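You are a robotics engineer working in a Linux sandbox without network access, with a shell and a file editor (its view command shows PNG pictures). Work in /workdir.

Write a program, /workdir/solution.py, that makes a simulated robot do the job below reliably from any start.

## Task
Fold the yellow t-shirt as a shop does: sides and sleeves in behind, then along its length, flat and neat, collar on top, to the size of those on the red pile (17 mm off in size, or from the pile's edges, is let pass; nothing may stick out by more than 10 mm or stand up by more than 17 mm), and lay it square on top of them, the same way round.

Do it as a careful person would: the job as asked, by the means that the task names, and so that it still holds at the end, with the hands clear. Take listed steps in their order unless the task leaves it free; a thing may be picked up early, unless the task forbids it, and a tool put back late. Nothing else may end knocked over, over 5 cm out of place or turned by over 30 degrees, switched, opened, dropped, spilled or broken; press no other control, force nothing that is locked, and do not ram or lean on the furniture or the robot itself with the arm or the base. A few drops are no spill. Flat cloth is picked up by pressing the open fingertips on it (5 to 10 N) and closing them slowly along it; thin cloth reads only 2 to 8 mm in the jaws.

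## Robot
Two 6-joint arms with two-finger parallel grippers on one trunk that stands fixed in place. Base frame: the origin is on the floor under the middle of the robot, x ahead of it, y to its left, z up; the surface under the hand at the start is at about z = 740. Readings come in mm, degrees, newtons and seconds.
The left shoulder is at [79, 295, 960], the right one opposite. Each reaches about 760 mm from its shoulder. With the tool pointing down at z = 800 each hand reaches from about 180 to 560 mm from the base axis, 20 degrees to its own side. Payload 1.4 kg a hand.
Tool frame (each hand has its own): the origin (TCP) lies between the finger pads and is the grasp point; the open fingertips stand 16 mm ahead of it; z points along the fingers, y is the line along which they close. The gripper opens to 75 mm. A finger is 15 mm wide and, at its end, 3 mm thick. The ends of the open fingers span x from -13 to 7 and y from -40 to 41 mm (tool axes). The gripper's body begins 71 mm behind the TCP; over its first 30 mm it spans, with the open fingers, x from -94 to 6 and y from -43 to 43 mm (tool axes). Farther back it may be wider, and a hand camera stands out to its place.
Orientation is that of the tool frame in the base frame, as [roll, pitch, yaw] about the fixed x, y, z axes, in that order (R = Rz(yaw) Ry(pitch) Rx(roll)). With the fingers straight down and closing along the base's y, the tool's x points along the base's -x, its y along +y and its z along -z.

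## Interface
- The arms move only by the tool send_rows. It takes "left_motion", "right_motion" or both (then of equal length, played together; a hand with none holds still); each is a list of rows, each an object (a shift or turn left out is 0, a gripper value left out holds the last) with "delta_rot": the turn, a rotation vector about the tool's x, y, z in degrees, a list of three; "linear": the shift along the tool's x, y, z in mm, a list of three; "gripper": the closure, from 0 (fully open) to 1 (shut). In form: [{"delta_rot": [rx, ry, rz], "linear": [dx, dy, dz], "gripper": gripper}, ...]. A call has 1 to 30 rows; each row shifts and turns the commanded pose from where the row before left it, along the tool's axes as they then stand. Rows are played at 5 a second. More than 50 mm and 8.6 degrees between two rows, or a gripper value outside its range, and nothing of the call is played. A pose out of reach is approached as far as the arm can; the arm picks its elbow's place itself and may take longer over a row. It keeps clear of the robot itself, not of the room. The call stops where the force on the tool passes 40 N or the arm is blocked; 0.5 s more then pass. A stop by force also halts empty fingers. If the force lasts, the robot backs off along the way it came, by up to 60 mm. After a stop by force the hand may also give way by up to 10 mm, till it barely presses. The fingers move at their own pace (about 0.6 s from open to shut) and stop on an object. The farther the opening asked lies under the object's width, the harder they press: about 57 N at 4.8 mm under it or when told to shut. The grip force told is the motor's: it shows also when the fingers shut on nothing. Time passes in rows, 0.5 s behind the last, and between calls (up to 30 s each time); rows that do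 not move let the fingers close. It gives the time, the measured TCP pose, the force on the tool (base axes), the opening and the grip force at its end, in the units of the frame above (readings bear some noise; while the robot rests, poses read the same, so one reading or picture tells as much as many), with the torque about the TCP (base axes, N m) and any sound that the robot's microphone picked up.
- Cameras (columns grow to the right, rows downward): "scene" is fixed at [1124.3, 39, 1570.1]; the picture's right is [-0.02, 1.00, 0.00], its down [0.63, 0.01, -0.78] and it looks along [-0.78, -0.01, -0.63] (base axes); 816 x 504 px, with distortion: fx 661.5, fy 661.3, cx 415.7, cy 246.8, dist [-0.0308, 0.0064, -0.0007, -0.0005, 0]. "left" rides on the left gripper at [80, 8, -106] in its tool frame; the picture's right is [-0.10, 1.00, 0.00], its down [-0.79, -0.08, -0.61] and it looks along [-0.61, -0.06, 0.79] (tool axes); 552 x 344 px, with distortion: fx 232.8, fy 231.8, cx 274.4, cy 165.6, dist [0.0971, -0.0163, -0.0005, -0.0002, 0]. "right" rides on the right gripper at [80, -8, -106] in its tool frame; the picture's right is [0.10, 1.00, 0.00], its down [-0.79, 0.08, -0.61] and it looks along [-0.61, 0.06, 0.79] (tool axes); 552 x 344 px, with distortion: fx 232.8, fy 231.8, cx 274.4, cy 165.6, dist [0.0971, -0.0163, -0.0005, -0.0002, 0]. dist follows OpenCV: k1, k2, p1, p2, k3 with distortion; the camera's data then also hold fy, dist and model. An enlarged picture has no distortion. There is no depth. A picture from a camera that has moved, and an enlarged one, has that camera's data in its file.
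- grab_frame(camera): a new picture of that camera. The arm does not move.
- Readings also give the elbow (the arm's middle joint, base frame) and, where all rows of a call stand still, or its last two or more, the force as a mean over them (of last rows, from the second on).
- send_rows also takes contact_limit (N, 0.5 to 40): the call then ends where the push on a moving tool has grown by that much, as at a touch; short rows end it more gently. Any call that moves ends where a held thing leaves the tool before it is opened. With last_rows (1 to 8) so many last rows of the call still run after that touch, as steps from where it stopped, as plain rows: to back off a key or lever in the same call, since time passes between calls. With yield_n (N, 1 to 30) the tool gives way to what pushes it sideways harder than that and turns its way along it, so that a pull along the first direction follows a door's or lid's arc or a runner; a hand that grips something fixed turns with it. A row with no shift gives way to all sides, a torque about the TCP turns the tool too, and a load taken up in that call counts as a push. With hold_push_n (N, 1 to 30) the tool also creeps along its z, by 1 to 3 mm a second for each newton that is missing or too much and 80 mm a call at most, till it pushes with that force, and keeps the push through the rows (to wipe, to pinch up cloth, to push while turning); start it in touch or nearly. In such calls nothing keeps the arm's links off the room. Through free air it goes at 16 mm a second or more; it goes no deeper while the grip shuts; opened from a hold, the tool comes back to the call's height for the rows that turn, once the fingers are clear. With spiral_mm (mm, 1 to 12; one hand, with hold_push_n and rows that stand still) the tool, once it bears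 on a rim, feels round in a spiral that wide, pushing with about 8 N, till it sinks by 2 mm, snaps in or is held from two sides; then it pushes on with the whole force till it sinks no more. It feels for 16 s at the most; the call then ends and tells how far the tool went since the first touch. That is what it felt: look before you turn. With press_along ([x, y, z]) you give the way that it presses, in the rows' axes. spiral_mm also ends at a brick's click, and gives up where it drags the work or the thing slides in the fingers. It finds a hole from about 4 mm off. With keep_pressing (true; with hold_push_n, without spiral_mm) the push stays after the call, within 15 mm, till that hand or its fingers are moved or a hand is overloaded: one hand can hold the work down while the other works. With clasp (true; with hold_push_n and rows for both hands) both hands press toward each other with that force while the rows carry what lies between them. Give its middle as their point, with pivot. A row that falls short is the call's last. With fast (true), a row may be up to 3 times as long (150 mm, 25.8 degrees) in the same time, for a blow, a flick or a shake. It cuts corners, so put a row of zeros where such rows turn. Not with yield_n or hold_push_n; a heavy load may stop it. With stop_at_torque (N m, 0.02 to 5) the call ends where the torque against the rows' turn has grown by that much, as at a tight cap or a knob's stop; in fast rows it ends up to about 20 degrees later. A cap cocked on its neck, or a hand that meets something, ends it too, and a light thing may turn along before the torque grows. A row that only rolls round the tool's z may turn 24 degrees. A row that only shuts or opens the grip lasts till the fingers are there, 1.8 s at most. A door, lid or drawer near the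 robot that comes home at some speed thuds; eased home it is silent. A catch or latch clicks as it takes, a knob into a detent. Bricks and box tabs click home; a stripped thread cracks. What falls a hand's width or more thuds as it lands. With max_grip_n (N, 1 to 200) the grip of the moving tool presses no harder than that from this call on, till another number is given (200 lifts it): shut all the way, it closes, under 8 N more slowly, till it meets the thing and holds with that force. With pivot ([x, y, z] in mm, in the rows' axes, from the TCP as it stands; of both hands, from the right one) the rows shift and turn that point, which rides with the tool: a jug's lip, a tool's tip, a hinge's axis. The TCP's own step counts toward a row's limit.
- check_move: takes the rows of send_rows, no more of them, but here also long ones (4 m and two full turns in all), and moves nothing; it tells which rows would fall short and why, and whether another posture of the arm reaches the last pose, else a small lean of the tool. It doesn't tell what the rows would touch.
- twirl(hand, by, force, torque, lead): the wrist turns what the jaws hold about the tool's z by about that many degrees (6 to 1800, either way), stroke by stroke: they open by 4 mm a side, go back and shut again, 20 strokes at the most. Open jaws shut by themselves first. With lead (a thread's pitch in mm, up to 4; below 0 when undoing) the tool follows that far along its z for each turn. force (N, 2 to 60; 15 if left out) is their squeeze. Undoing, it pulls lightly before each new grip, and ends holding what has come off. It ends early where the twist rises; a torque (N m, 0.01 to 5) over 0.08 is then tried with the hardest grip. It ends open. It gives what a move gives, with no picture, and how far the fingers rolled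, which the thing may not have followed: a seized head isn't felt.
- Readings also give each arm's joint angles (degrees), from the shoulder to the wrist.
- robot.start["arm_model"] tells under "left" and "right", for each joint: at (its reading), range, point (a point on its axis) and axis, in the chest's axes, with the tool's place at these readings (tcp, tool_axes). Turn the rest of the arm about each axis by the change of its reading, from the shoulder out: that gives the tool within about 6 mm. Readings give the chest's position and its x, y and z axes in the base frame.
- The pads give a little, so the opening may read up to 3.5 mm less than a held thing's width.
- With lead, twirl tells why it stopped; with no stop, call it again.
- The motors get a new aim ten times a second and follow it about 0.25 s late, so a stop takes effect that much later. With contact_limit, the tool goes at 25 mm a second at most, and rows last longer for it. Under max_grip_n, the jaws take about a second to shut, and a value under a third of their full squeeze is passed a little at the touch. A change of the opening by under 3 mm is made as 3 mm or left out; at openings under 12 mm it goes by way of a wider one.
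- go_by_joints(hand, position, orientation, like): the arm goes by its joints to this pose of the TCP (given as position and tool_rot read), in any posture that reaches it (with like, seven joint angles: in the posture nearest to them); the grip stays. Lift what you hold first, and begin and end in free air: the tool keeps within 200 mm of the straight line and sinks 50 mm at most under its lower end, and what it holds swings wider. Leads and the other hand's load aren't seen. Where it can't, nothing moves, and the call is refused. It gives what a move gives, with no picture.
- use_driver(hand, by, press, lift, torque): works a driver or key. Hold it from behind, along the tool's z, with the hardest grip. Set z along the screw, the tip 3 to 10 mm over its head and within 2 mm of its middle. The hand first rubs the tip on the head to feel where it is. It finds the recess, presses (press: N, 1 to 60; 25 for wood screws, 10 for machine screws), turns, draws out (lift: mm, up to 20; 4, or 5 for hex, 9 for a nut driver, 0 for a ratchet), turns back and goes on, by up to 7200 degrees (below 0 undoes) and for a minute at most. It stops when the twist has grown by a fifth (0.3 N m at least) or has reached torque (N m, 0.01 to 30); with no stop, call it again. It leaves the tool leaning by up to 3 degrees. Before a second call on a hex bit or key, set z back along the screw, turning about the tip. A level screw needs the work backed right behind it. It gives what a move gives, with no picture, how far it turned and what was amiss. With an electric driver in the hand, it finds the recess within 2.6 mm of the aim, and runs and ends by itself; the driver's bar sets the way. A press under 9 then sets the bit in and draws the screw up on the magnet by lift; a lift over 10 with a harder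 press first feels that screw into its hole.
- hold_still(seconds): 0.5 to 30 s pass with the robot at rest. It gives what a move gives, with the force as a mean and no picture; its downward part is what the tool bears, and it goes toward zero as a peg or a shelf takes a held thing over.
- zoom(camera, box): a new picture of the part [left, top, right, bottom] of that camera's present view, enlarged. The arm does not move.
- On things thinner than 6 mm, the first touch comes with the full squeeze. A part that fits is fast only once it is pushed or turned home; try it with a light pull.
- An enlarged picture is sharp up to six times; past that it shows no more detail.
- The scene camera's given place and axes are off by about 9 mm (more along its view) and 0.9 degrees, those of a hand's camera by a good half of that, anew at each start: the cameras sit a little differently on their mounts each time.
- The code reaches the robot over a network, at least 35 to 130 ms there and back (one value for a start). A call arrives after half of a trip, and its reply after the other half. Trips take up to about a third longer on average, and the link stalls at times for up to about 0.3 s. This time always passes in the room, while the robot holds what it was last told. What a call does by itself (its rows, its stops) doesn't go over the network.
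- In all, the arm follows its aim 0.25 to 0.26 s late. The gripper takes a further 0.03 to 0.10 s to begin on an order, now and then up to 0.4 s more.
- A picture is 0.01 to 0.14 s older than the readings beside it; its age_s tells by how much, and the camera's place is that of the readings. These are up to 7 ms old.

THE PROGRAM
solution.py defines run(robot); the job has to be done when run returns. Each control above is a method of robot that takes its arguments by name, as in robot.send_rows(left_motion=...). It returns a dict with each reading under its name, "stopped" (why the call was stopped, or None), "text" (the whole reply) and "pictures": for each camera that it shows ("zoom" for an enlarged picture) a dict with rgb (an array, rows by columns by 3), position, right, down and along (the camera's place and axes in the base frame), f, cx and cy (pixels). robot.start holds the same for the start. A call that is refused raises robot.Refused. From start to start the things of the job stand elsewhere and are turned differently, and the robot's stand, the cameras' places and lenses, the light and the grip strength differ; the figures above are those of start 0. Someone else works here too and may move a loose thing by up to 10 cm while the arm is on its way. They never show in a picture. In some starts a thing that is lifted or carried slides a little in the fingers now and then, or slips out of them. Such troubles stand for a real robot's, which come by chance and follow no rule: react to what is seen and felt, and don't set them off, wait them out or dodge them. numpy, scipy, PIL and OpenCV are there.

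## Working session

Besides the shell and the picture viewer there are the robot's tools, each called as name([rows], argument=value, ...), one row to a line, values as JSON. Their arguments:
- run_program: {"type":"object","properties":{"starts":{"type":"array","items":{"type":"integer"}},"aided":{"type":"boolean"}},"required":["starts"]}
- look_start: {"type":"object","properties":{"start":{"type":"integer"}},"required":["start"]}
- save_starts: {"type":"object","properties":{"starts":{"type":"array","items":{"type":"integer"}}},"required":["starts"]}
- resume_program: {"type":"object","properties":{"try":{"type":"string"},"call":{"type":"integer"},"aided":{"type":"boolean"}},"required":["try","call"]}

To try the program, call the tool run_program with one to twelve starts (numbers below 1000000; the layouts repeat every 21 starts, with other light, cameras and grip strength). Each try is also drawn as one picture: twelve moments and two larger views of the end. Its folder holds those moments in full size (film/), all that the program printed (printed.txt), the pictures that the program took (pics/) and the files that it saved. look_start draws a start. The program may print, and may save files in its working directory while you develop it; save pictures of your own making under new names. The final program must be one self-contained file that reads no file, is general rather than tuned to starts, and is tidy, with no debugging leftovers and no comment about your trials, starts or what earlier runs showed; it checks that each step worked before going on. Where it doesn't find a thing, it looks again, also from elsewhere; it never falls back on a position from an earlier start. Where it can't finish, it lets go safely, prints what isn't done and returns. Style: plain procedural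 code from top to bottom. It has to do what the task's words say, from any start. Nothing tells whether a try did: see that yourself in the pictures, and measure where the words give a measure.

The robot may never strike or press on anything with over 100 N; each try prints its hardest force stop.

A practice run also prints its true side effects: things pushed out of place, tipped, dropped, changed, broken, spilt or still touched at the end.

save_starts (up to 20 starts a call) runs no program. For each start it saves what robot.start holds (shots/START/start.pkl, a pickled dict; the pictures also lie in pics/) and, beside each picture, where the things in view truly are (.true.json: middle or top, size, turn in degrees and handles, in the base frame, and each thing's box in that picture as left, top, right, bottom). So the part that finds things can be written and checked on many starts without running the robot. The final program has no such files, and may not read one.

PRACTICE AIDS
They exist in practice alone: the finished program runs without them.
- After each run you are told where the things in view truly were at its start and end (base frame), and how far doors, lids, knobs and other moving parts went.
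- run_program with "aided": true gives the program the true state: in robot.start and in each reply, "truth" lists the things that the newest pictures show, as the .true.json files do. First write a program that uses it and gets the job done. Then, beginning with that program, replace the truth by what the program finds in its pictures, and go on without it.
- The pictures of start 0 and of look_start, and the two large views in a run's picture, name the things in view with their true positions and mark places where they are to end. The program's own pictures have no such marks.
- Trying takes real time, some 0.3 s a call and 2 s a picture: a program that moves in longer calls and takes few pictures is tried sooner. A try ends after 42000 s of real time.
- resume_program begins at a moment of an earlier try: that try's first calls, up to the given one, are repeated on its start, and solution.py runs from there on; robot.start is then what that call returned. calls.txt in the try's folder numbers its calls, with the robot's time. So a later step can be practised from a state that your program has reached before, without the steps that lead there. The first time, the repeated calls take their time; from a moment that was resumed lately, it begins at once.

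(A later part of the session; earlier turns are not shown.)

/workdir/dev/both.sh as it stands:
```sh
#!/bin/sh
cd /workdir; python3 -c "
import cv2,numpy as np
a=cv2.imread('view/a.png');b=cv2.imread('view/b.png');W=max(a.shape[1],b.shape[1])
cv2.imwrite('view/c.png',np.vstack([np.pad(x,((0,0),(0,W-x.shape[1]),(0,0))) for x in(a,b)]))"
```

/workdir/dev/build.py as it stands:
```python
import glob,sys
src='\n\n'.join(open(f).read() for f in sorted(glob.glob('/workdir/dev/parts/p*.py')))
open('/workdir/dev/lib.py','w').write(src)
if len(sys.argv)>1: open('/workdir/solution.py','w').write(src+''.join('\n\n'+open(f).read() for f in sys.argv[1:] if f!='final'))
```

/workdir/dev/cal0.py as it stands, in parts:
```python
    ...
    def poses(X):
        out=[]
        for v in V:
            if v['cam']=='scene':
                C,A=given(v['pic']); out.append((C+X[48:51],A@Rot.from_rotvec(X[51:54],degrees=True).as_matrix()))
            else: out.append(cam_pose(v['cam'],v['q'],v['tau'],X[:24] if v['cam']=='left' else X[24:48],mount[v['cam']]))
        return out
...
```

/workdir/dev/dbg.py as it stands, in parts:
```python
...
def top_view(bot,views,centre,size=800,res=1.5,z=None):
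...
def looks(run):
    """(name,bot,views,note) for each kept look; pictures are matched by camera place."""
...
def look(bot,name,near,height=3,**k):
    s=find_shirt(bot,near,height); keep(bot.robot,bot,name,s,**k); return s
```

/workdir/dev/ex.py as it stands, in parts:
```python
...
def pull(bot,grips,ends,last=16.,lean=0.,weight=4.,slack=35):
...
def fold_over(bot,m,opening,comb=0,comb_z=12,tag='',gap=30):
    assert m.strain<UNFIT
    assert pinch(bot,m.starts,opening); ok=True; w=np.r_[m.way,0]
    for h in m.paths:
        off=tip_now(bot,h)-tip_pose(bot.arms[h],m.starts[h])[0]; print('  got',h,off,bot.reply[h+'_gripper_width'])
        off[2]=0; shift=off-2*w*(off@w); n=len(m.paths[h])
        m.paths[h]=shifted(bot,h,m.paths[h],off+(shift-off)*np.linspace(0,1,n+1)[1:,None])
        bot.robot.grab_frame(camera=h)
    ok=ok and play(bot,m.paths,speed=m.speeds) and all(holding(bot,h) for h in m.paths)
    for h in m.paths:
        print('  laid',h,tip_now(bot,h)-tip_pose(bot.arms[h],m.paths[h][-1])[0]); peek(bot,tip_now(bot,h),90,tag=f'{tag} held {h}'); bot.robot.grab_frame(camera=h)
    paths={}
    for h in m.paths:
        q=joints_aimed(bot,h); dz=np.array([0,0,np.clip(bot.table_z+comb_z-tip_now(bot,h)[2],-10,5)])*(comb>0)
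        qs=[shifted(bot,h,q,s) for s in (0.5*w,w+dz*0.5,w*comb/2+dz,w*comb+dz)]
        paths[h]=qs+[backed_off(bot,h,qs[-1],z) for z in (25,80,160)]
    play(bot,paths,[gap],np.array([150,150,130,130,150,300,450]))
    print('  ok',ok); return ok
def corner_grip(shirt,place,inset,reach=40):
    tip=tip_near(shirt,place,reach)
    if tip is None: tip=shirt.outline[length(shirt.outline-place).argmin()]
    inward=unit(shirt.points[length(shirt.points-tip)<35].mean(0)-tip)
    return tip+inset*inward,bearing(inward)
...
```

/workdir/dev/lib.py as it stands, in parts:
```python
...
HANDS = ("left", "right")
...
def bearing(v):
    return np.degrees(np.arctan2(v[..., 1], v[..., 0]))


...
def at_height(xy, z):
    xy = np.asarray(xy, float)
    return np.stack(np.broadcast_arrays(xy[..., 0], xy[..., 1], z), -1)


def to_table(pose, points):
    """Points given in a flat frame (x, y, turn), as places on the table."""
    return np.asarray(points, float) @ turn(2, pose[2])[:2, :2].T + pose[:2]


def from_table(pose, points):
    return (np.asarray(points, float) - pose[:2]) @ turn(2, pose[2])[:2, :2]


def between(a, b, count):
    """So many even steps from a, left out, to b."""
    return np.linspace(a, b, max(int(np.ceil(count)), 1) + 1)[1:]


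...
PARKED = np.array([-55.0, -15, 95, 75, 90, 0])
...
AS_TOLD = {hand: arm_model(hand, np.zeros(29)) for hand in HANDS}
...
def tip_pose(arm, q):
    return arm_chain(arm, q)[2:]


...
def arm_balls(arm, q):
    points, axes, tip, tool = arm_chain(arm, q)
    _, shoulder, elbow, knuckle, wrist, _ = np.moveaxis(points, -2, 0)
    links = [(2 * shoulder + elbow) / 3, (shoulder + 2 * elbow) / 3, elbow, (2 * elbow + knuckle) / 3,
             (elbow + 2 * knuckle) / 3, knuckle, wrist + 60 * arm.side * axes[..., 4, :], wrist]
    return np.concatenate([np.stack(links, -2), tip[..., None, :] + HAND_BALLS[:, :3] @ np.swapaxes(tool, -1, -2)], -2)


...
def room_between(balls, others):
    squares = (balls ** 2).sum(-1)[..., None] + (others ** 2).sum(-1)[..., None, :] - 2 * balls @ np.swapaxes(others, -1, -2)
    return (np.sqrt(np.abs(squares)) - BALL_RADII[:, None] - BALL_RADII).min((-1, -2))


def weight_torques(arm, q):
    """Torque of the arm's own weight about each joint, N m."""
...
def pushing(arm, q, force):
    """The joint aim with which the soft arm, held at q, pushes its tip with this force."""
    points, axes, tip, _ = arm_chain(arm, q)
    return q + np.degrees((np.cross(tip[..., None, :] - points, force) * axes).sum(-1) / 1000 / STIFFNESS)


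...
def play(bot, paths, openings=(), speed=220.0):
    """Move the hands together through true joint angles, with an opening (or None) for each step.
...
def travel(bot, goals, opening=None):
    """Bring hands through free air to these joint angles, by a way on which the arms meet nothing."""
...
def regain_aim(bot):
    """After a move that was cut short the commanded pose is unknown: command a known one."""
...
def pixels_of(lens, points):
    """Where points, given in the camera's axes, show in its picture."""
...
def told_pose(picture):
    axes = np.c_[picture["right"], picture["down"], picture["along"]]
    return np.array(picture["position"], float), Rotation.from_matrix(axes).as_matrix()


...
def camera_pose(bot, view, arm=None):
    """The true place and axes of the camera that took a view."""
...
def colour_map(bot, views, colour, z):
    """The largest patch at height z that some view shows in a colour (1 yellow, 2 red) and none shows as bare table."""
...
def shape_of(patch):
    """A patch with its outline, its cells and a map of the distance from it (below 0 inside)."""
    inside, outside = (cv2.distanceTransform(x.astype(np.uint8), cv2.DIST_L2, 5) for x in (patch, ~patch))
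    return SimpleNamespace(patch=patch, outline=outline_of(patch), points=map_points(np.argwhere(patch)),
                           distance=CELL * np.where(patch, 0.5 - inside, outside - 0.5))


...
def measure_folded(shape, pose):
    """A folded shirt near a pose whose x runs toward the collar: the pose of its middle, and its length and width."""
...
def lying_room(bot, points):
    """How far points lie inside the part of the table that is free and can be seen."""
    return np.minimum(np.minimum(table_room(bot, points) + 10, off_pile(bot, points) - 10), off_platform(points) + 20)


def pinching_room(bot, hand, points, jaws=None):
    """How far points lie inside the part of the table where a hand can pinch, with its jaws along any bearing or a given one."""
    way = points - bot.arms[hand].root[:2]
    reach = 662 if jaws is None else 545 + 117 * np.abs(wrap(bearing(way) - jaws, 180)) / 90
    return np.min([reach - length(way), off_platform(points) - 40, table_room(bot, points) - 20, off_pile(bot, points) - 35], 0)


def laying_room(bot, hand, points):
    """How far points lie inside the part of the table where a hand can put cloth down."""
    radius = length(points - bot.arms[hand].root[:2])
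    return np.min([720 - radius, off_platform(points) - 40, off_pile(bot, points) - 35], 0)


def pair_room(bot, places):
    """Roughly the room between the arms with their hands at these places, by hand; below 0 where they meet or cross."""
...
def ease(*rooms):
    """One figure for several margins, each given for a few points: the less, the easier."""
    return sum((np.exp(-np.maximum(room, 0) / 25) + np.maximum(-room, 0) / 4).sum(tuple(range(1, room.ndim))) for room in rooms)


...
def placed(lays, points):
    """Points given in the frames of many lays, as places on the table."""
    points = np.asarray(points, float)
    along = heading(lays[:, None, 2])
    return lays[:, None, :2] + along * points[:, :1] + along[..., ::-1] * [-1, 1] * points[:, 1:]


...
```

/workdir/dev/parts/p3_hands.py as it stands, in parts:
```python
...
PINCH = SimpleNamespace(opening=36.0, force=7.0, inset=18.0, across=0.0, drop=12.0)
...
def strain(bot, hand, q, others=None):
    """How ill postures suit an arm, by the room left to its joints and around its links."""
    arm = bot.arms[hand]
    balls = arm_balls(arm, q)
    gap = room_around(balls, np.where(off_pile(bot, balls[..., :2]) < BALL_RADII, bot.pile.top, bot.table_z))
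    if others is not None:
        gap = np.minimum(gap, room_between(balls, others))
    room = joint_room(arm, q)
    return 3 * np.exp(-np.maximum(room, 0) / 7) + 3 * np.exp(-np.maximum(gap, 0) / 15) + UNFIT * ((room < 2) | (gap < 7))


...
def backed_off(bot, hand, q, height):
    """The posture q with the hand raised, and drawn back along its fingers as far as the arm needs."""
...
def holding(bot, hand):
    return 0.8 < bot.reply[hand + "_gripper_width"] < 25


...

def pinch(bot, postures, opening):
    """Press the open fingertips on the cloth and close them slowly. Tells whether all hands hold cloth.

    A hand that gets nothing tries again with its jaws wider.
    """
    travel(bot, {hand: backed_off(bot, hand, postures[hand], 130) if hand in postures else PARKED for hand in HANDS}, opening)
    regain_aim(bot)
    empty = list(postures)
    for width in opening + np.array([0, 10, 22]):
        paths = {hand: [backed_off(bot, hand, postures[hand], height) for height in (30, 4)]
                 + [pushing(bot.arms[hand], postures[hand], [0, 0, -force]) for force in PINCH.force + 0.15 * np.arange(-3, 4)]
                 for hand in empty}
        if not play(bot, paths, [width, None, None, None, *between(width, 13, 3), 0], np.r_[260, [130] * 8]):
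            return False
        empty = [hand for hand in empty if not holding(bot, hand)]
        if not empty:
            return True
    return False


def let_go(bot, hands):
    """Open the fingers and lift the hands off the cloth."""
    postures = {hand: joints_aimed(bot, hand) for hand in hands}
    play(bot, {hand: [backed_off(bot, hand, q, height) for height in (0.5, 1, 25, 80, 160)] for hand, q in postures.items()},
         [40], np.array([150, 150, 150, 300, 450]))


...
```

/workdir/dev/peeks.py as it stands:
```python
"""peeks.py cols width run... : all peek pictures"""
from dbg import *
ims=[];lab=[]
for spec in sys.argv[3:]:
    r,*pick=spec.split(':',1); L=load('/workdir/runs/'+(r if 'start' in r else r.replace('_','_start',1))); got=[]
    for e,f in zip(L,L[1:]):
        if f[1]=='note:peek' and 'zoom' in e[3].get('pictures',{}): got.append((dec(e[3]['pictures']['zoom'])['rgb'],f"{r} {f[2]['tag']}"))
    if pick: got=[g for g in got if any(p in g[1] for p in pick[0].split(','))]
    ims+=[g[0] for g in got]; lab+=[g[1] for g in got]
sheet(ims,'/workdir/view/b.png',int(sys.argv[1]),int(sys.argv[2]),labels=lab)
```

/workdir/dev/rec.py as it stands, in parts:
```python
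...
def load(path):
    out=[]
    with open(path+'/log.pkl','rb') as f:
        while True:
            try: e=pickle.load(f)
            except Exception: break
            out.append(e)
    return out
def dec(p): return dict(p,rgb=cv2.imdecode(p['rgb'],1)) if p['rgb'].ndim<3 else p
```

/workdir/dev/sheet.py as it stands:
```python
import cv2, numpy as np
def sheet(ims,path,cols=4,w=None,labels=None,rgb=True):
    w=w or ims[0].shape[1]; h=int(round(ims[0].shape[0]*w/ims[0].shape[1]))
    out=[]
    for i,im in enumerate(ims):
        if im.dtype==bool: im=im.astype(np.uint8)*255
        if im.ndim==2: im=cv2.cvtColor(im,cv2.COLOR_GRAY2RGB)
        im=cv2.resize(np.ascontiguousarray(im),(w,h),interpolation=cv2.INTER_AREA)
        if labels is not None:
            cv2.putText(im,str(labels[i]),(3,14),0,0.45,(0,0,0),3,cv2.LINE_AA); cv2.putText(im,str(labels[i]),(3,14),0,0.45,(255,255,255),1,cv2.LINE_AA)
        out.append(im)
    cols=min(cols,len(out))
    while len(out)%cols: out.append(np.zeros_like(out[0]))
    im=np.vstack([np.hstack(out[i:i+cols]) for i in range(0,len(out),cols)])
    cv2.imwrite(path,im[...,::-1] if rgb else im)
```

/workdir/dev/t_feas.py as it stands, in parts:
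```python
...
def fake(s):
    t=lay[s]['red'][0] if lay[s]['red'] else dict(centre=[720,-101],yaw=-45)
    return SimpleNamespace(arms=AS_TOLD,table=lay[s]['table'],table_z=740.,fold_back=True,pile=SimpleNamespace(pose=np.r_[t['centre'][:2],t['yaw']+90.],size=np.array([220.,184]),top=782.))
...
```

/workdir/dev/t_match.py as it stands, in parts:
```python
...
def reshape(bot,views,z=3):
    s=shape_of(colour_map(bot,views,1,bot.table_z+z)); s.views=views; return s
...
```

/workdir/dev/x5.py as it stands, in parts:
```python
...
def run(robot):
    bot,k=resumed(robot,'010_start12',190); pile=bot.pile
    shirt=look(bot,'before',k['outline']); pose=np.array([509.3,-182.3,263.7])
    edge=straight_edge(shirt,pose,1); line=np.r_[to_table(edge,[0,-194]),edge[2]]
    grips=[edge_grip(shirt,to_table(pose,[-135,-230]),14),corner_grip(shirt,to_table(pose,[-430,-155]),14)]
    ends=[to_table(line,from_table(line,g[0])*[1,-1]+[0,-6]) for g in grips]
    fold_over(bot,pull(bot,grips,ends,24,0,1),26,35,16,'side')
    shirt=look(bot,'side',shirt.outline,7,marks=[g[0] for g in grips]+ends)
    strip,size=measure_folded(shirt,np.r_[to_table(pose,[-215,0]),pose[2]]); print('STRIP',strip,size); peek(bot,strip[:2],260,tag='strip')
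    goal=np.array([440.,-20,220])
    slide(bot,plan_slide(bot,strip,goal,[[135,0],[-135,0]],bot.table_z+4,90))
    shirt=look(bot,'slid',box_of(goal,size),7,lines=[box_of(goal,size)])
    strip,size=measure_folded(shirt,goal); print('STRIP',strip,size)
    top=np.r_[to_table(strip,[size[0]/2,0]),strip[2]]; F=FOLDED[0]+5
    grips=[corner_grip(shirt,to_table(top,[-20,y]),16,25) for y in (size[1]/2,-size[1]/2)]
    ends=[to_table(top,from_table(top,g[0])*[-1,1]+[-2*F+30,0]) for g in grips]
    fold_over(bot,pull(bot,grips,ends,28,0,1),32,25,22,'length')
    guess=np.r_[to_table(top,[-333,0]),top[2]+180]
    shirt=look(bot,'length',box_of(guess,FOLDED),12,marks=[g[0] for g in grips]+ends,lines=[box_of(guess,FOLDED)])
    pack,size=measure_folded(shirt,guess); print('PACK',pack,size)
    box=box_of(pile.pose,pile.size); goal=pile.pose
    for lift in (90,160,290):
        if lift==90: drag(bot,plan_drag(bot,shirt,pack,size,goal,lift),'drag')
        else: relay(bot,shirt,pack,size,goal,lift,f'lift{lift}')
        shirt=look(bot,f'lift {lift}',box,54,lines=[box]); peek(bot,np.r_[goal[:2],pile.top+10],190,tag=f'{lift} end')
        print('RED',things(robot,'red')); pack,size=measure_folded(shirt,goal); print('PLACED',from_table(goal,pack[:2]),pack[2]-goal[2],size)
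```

```bash
cd /workdir/dev; python3 - <<'E'
s=open('parts/p3_hands.py').read()
a=s.index('def pinch(bot'); b=s.index('def let_go')
s=s[:a]+'''def pinch(bot, postures, opening):
    """Press the open fingertips on the cloth and close them slowly. Tells whether all hands hold cloth."""
    travel(bot, {hand: backed_off(bot, hand, postures[hand], 130) if hand in postures else PARKED for hand in HANDS}, opening)
    regain_aim(bot)
    paths = {hand: [backed_off(bot, hand, q, height) for height in (30, 4)]
             + [pushing(bot.arms[hand], q, [0, 0, -force]) for force in PINCH.force + 0.15 * np.arange(-3, 4)]
             for hand, q in postures.items()}
    return (play(bot, paths, [None] * 4 + [*between(opening, 13, 3), 0], np.r_[260, [130] * 8])
            and all(holding(bot, hand) for hand in postures))


'''+s[b:]
s=s.replace("gap = np.minimum(gap, room_between(balls, others))","gap = np.minimum(gap, room_between(balls, others) - 16)")
open('parts/p3_hands.py','w').write(s)
s=open('ex.py').read()
s=s.replace("assert pinch(bot,m.starts,opening); ok=True; w=np.r_[m.way,0]","ok=pinch(bot,m.starts,opening); w=np.r_[m.way,0]\n    if not ok:\n        for h in m.paths: bot.robot.grab_frame(camera=h)\n        let_go(bot,m.paths); return False")
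open('ex.py','w').write(s)
s=open('x5.py').read()
a=s.index("    grips=[corner_grip(shirt,to_table(top,[-20"); b=s.index("    guess=")
s=s[:a]+'''    for attempt in range(3):
        grips=[(corner_grip(shirt,to_table(top,[-20,y]),16+4*attempt,25)[0],top[2]+90) for y in (size[1]/2,-size[1]/2)]
        ends=[to_table(top,from_table(top,g[0])*[-1,1]+[-2*F+30,0]) for g in grips]
        if fold_over(bot,pull(bot,grips,ends,28,0,1),32+8*attempt,25,22,'length'): break
        shirt=look(bot,'again',shirt.outline,7)
'''+s[b:]
open('x5.py','w').write(s)
E
python3 build.py; cat > t_x5.py <<'E'
from ex import *
for name,bot,views,k in looks('014_start12'):
    if name=='slid':
        shirt=shape_of(colour_map(bot,views,1,bot.table_z+7)); strip,size=measure_folded(shirt,np.array([440.,-20,220]))
        top=np.r_[to_table(strip,[size[0]/2,0]),strip[2]]; F=227
        grips=[(corner_grip(shirt,to_table(top,[-20,y]),16,25)[0],top[2]+90) for y in (size[1]/2,-size[1]/2)]
        ends=[to_table(top,from_table(top,g[0])*[-1,1]+[-2*F+30,0]) for g in grips]; print([from_table(top,g[0]) for g in grips])
        m=pull(bot,grips,ends,28,0,1); print(room_between(*[arm_balls(bot.arms[h],np.vstack([backed_off(bot,h,m.starts[h],130),m.starts[h],m.paths[h]])) for h in HANDS]))
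E
./py t_x5.py
```

```text
[array([-30.2,  78. ]), array([-29.7, -73.2])]
  plan right strain 2.1 [ 359.4 -203.8  740.7] jaws -90 -> [629.6  39.4 767.5] back lean -45 side -7
  plan left strain 2.1 [257.8 -91.6 743. ] jaws -90 -> [528.8 152.2 767.5] back lean 11 side -22
[40.  39.8 56.4 63.6 73.2 76.1 80.5 82.1 83.2 83.8]
```

```bash
cd /workdir; cp dev/x5.py solution.py
```

```text
(no output)
```

resume_program(try="010_start12", call=190, aided=true)

```text
start 12: the program ran to its end; ended at 300 s after 81 calls; force stops 0; side effects: none; picture: runs/015_start12/film.png
truly, at the start (base frame, mm): yellow t-shirt middle [482.0, -128.0, 772.0], its own corners (two of the hem, then the upper outer ends) [[419.0, -145.0, 741.0], [457.0, -141.0, 741.0], [537.0, -208.0, 741.0], [408.0, -70.0, 741.0]], the middle of its top edge [578.0, -111.0, 741.0], 23% lying open; folded red t-shirt middle [466.0, -403.0, 771.0], turned -81.0 degrees; folded red t-shirt middle [466.0, -394.0, 750.0], turned -84.0 degrees
truly, at the end (base frame, mm): yellow t-shirt middle [484.0, -368.0, 793.0], its own corners (two of the hem, then the upper outer ends) [[506.0, -349.0, 789.0], [502.0, -416.0, 786.0], [546.0, -306.0, 791.0], [580.0, -280.0, 765.0]], the middle of its top edge [503.0, -412.0, 800.0], 28% lying open; folded red t-shirt middle [466.0, -403.0, 771.0], turned -81.0 degrees
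```

```bash
cd /workdir; grep -v '^  #' runs/015_start12/printed.txt | grep -v '^ *\[' | cut -c1-250 | tail -n +14; dev/py dev/peeks.py 4 480 015_12:drag,lift,end; dev/py dev/show.py 015 k=2: cols=6 size=480 res=1.5; dev/both.sh
```

```text
  slid left [-3.4  1.4 -1.2] way [-0.2 -1.   0. ] twist -0.32135725325638315 [6.9, -4.2, 2.3]
LOOK slid area 79068 {'name': 'yellow t-shirt', 'centre': [438.0, -26.0, 748.0], 'corners': [[357.0, -221.0, 747.0], [664.0, 71.0, 754.0], [546.0, 193.0, 742.0], [242.0, -90.0, 752.0]], 'top_z': 778.0, 'own_corners': [[583.0, 133.0, 762.0], [616.0, 8
STRIP [446.9 -19.7 222.3] [436.7 183.6]
  plan right strain 2.1 [ 360.6 -203.9  740.7] jaws -90 -> [629.   40.3 767.5] back lean -44 side -8
  plan left strain 2.1 [257.8 -87.3 743. ] jaws -90 -> [522.7 153.6 767.5] back lean 11 side -22
  got right [-6.2  2.3  0.1] 3.4
  got left [ 5.5 -0.6  1.6] 4.4
  laid right [-0.5 -2.8  1.5]
  laid left [-2.   0.3  0. ]
  ok True
LOOK length area 32316 {'name': 'yellow t-shirt', 'centre': [583.0, 123.0, 760.0], 'corners': [[553.0, -8.0, 760.0], [686.0, 79.0, 780.0], [589.0, 224.0, 783.0], [465.0, 153.0, 742.0]], 'top_z': 805.0, 'own_corners': [[605.0, 147.0, 749.0], [629.0, 8
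PACK [579.7 116.  395.3] [179.  200.7]
  via [ 686.1 -194.5] 400.0 -8.0 headings [ -99.5  -70.1 -110.7 -126.8] -126.98751451045082
  drag strain 0.6968895624133177
  got [-0.4  3.3  2.8] 5.0
   6 tip [ 639.1 -232.4  790.2] model -85 [([639.0, -128.0, 760.0], (805.0, -79.8)), ([466.0, -403.0, 771.0], -81.0), ([466.0, -394.0, 750.0], -84.0)]
   9 tip [ 521.3 -354.3  838.6] model -115 [([566.0, -274.0, 771.0], (846.0, -93.3)), ([466.0, -403.0, 771.0], -81.0), ([466.0, -394.0, 750.0], -84.0)]
   11 tip [ 443.1 -435.   871.5] model -124 [([506.0, -347.0, 799.0], (879.0, -61.1)), ([466.0, -403.0, 771.0], -81.0), ([466.0, -394.0, 750.0], -84.0)]
   15 tip [ 408.  -471.7  798.8] model -127 [([484.0, -369.0, 793.0], (837.0, -67.3)), ([466.0, -403.0, 771.0], -81.0), ([466.0, -394.0, 750.0], -84.0)]
  laid [5.1 2.4 3.5] 4.4
LOOK lift 90 area 42360 {'name': 'yellow t-shirt', 'centre': [484.0, -368.0, 793.0], 'corners': [[401.0, -482.0, 788.0], [601.0, -430.0, 797.0], [570.0, -272.0, 755.0], [369.0, -314.0, 780.0]], 'top_z': 835.0, 'own_corners': [[506.0, -349.0, 789.0], 
RED [{'name': 'folded red t-shirt', 'centre': [466.0, -403.0, 771.0], 'size': [189.0, 229.0, 21.0], 'yaw': -81.0, 'tilt': 0, 'foot_top_z': [761.0, 782.0]}]
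PLACED [26.3 20.2] 4.616633571942862 [229.4 201.4]
  relay 103.11035233665244
Traceback (most recent call last):
  File "/workdir/dev/dbg.py", line 82, in run
    try: f(Rec(robot))
         ~^^^^^^^^^^^^
  File "solution.py", line 30, in run
    else: relay(bot,shirt,pack,size,goal,lift,f'lift{lift}')
          ~~~~~^^^^^^^^^^^^^^^^^^^^^^^^^^^^^^^^^^^^^^^^^^^^^
  File "/workdir/dev/ex.py", line 132, in relay
    m=plan_move(bot,{h:(grip,jaws,25)},{h:np.vstack([up,down])},swing*np.r_[0,0,0.3,0.7,np.ones(7)],8); print('  relay',m.strain); assert m.strain<UNFIT
                                                                                                                                          ^^^^^^^^^^^^^^
AssertionError
cpu 6.080179421 00:44:07
                                                                                                                                                                                                                                                          
```

View /workdir/view/c.png

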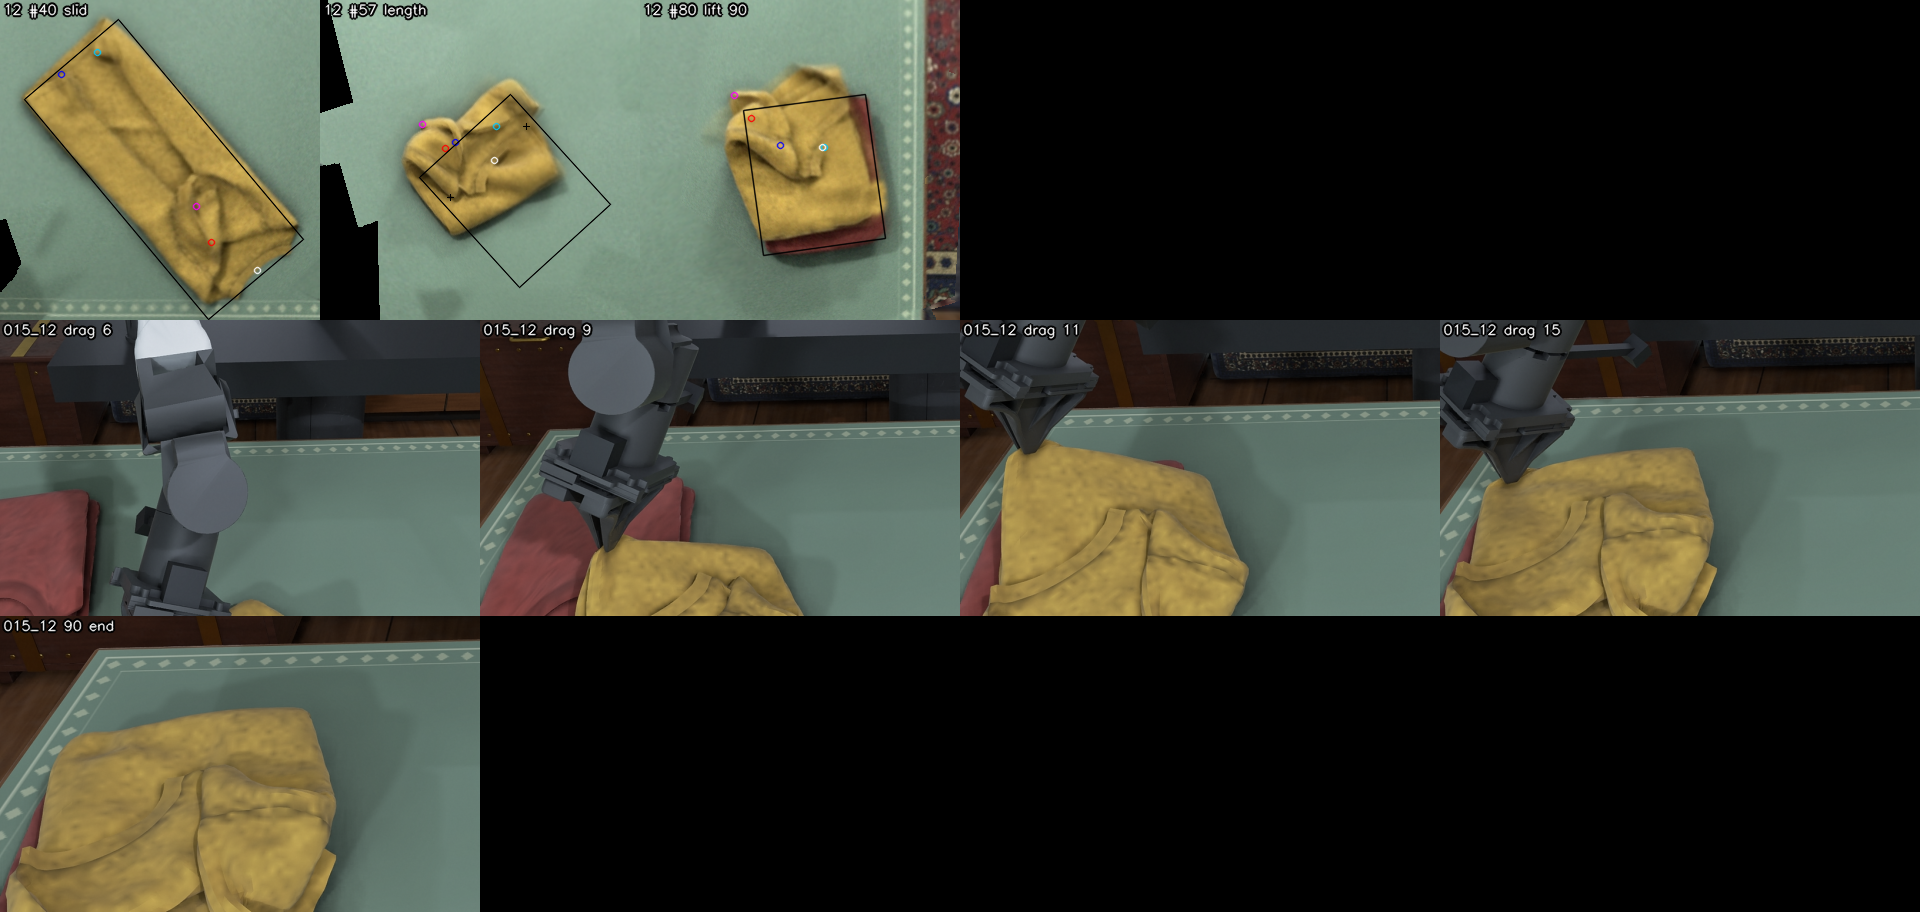

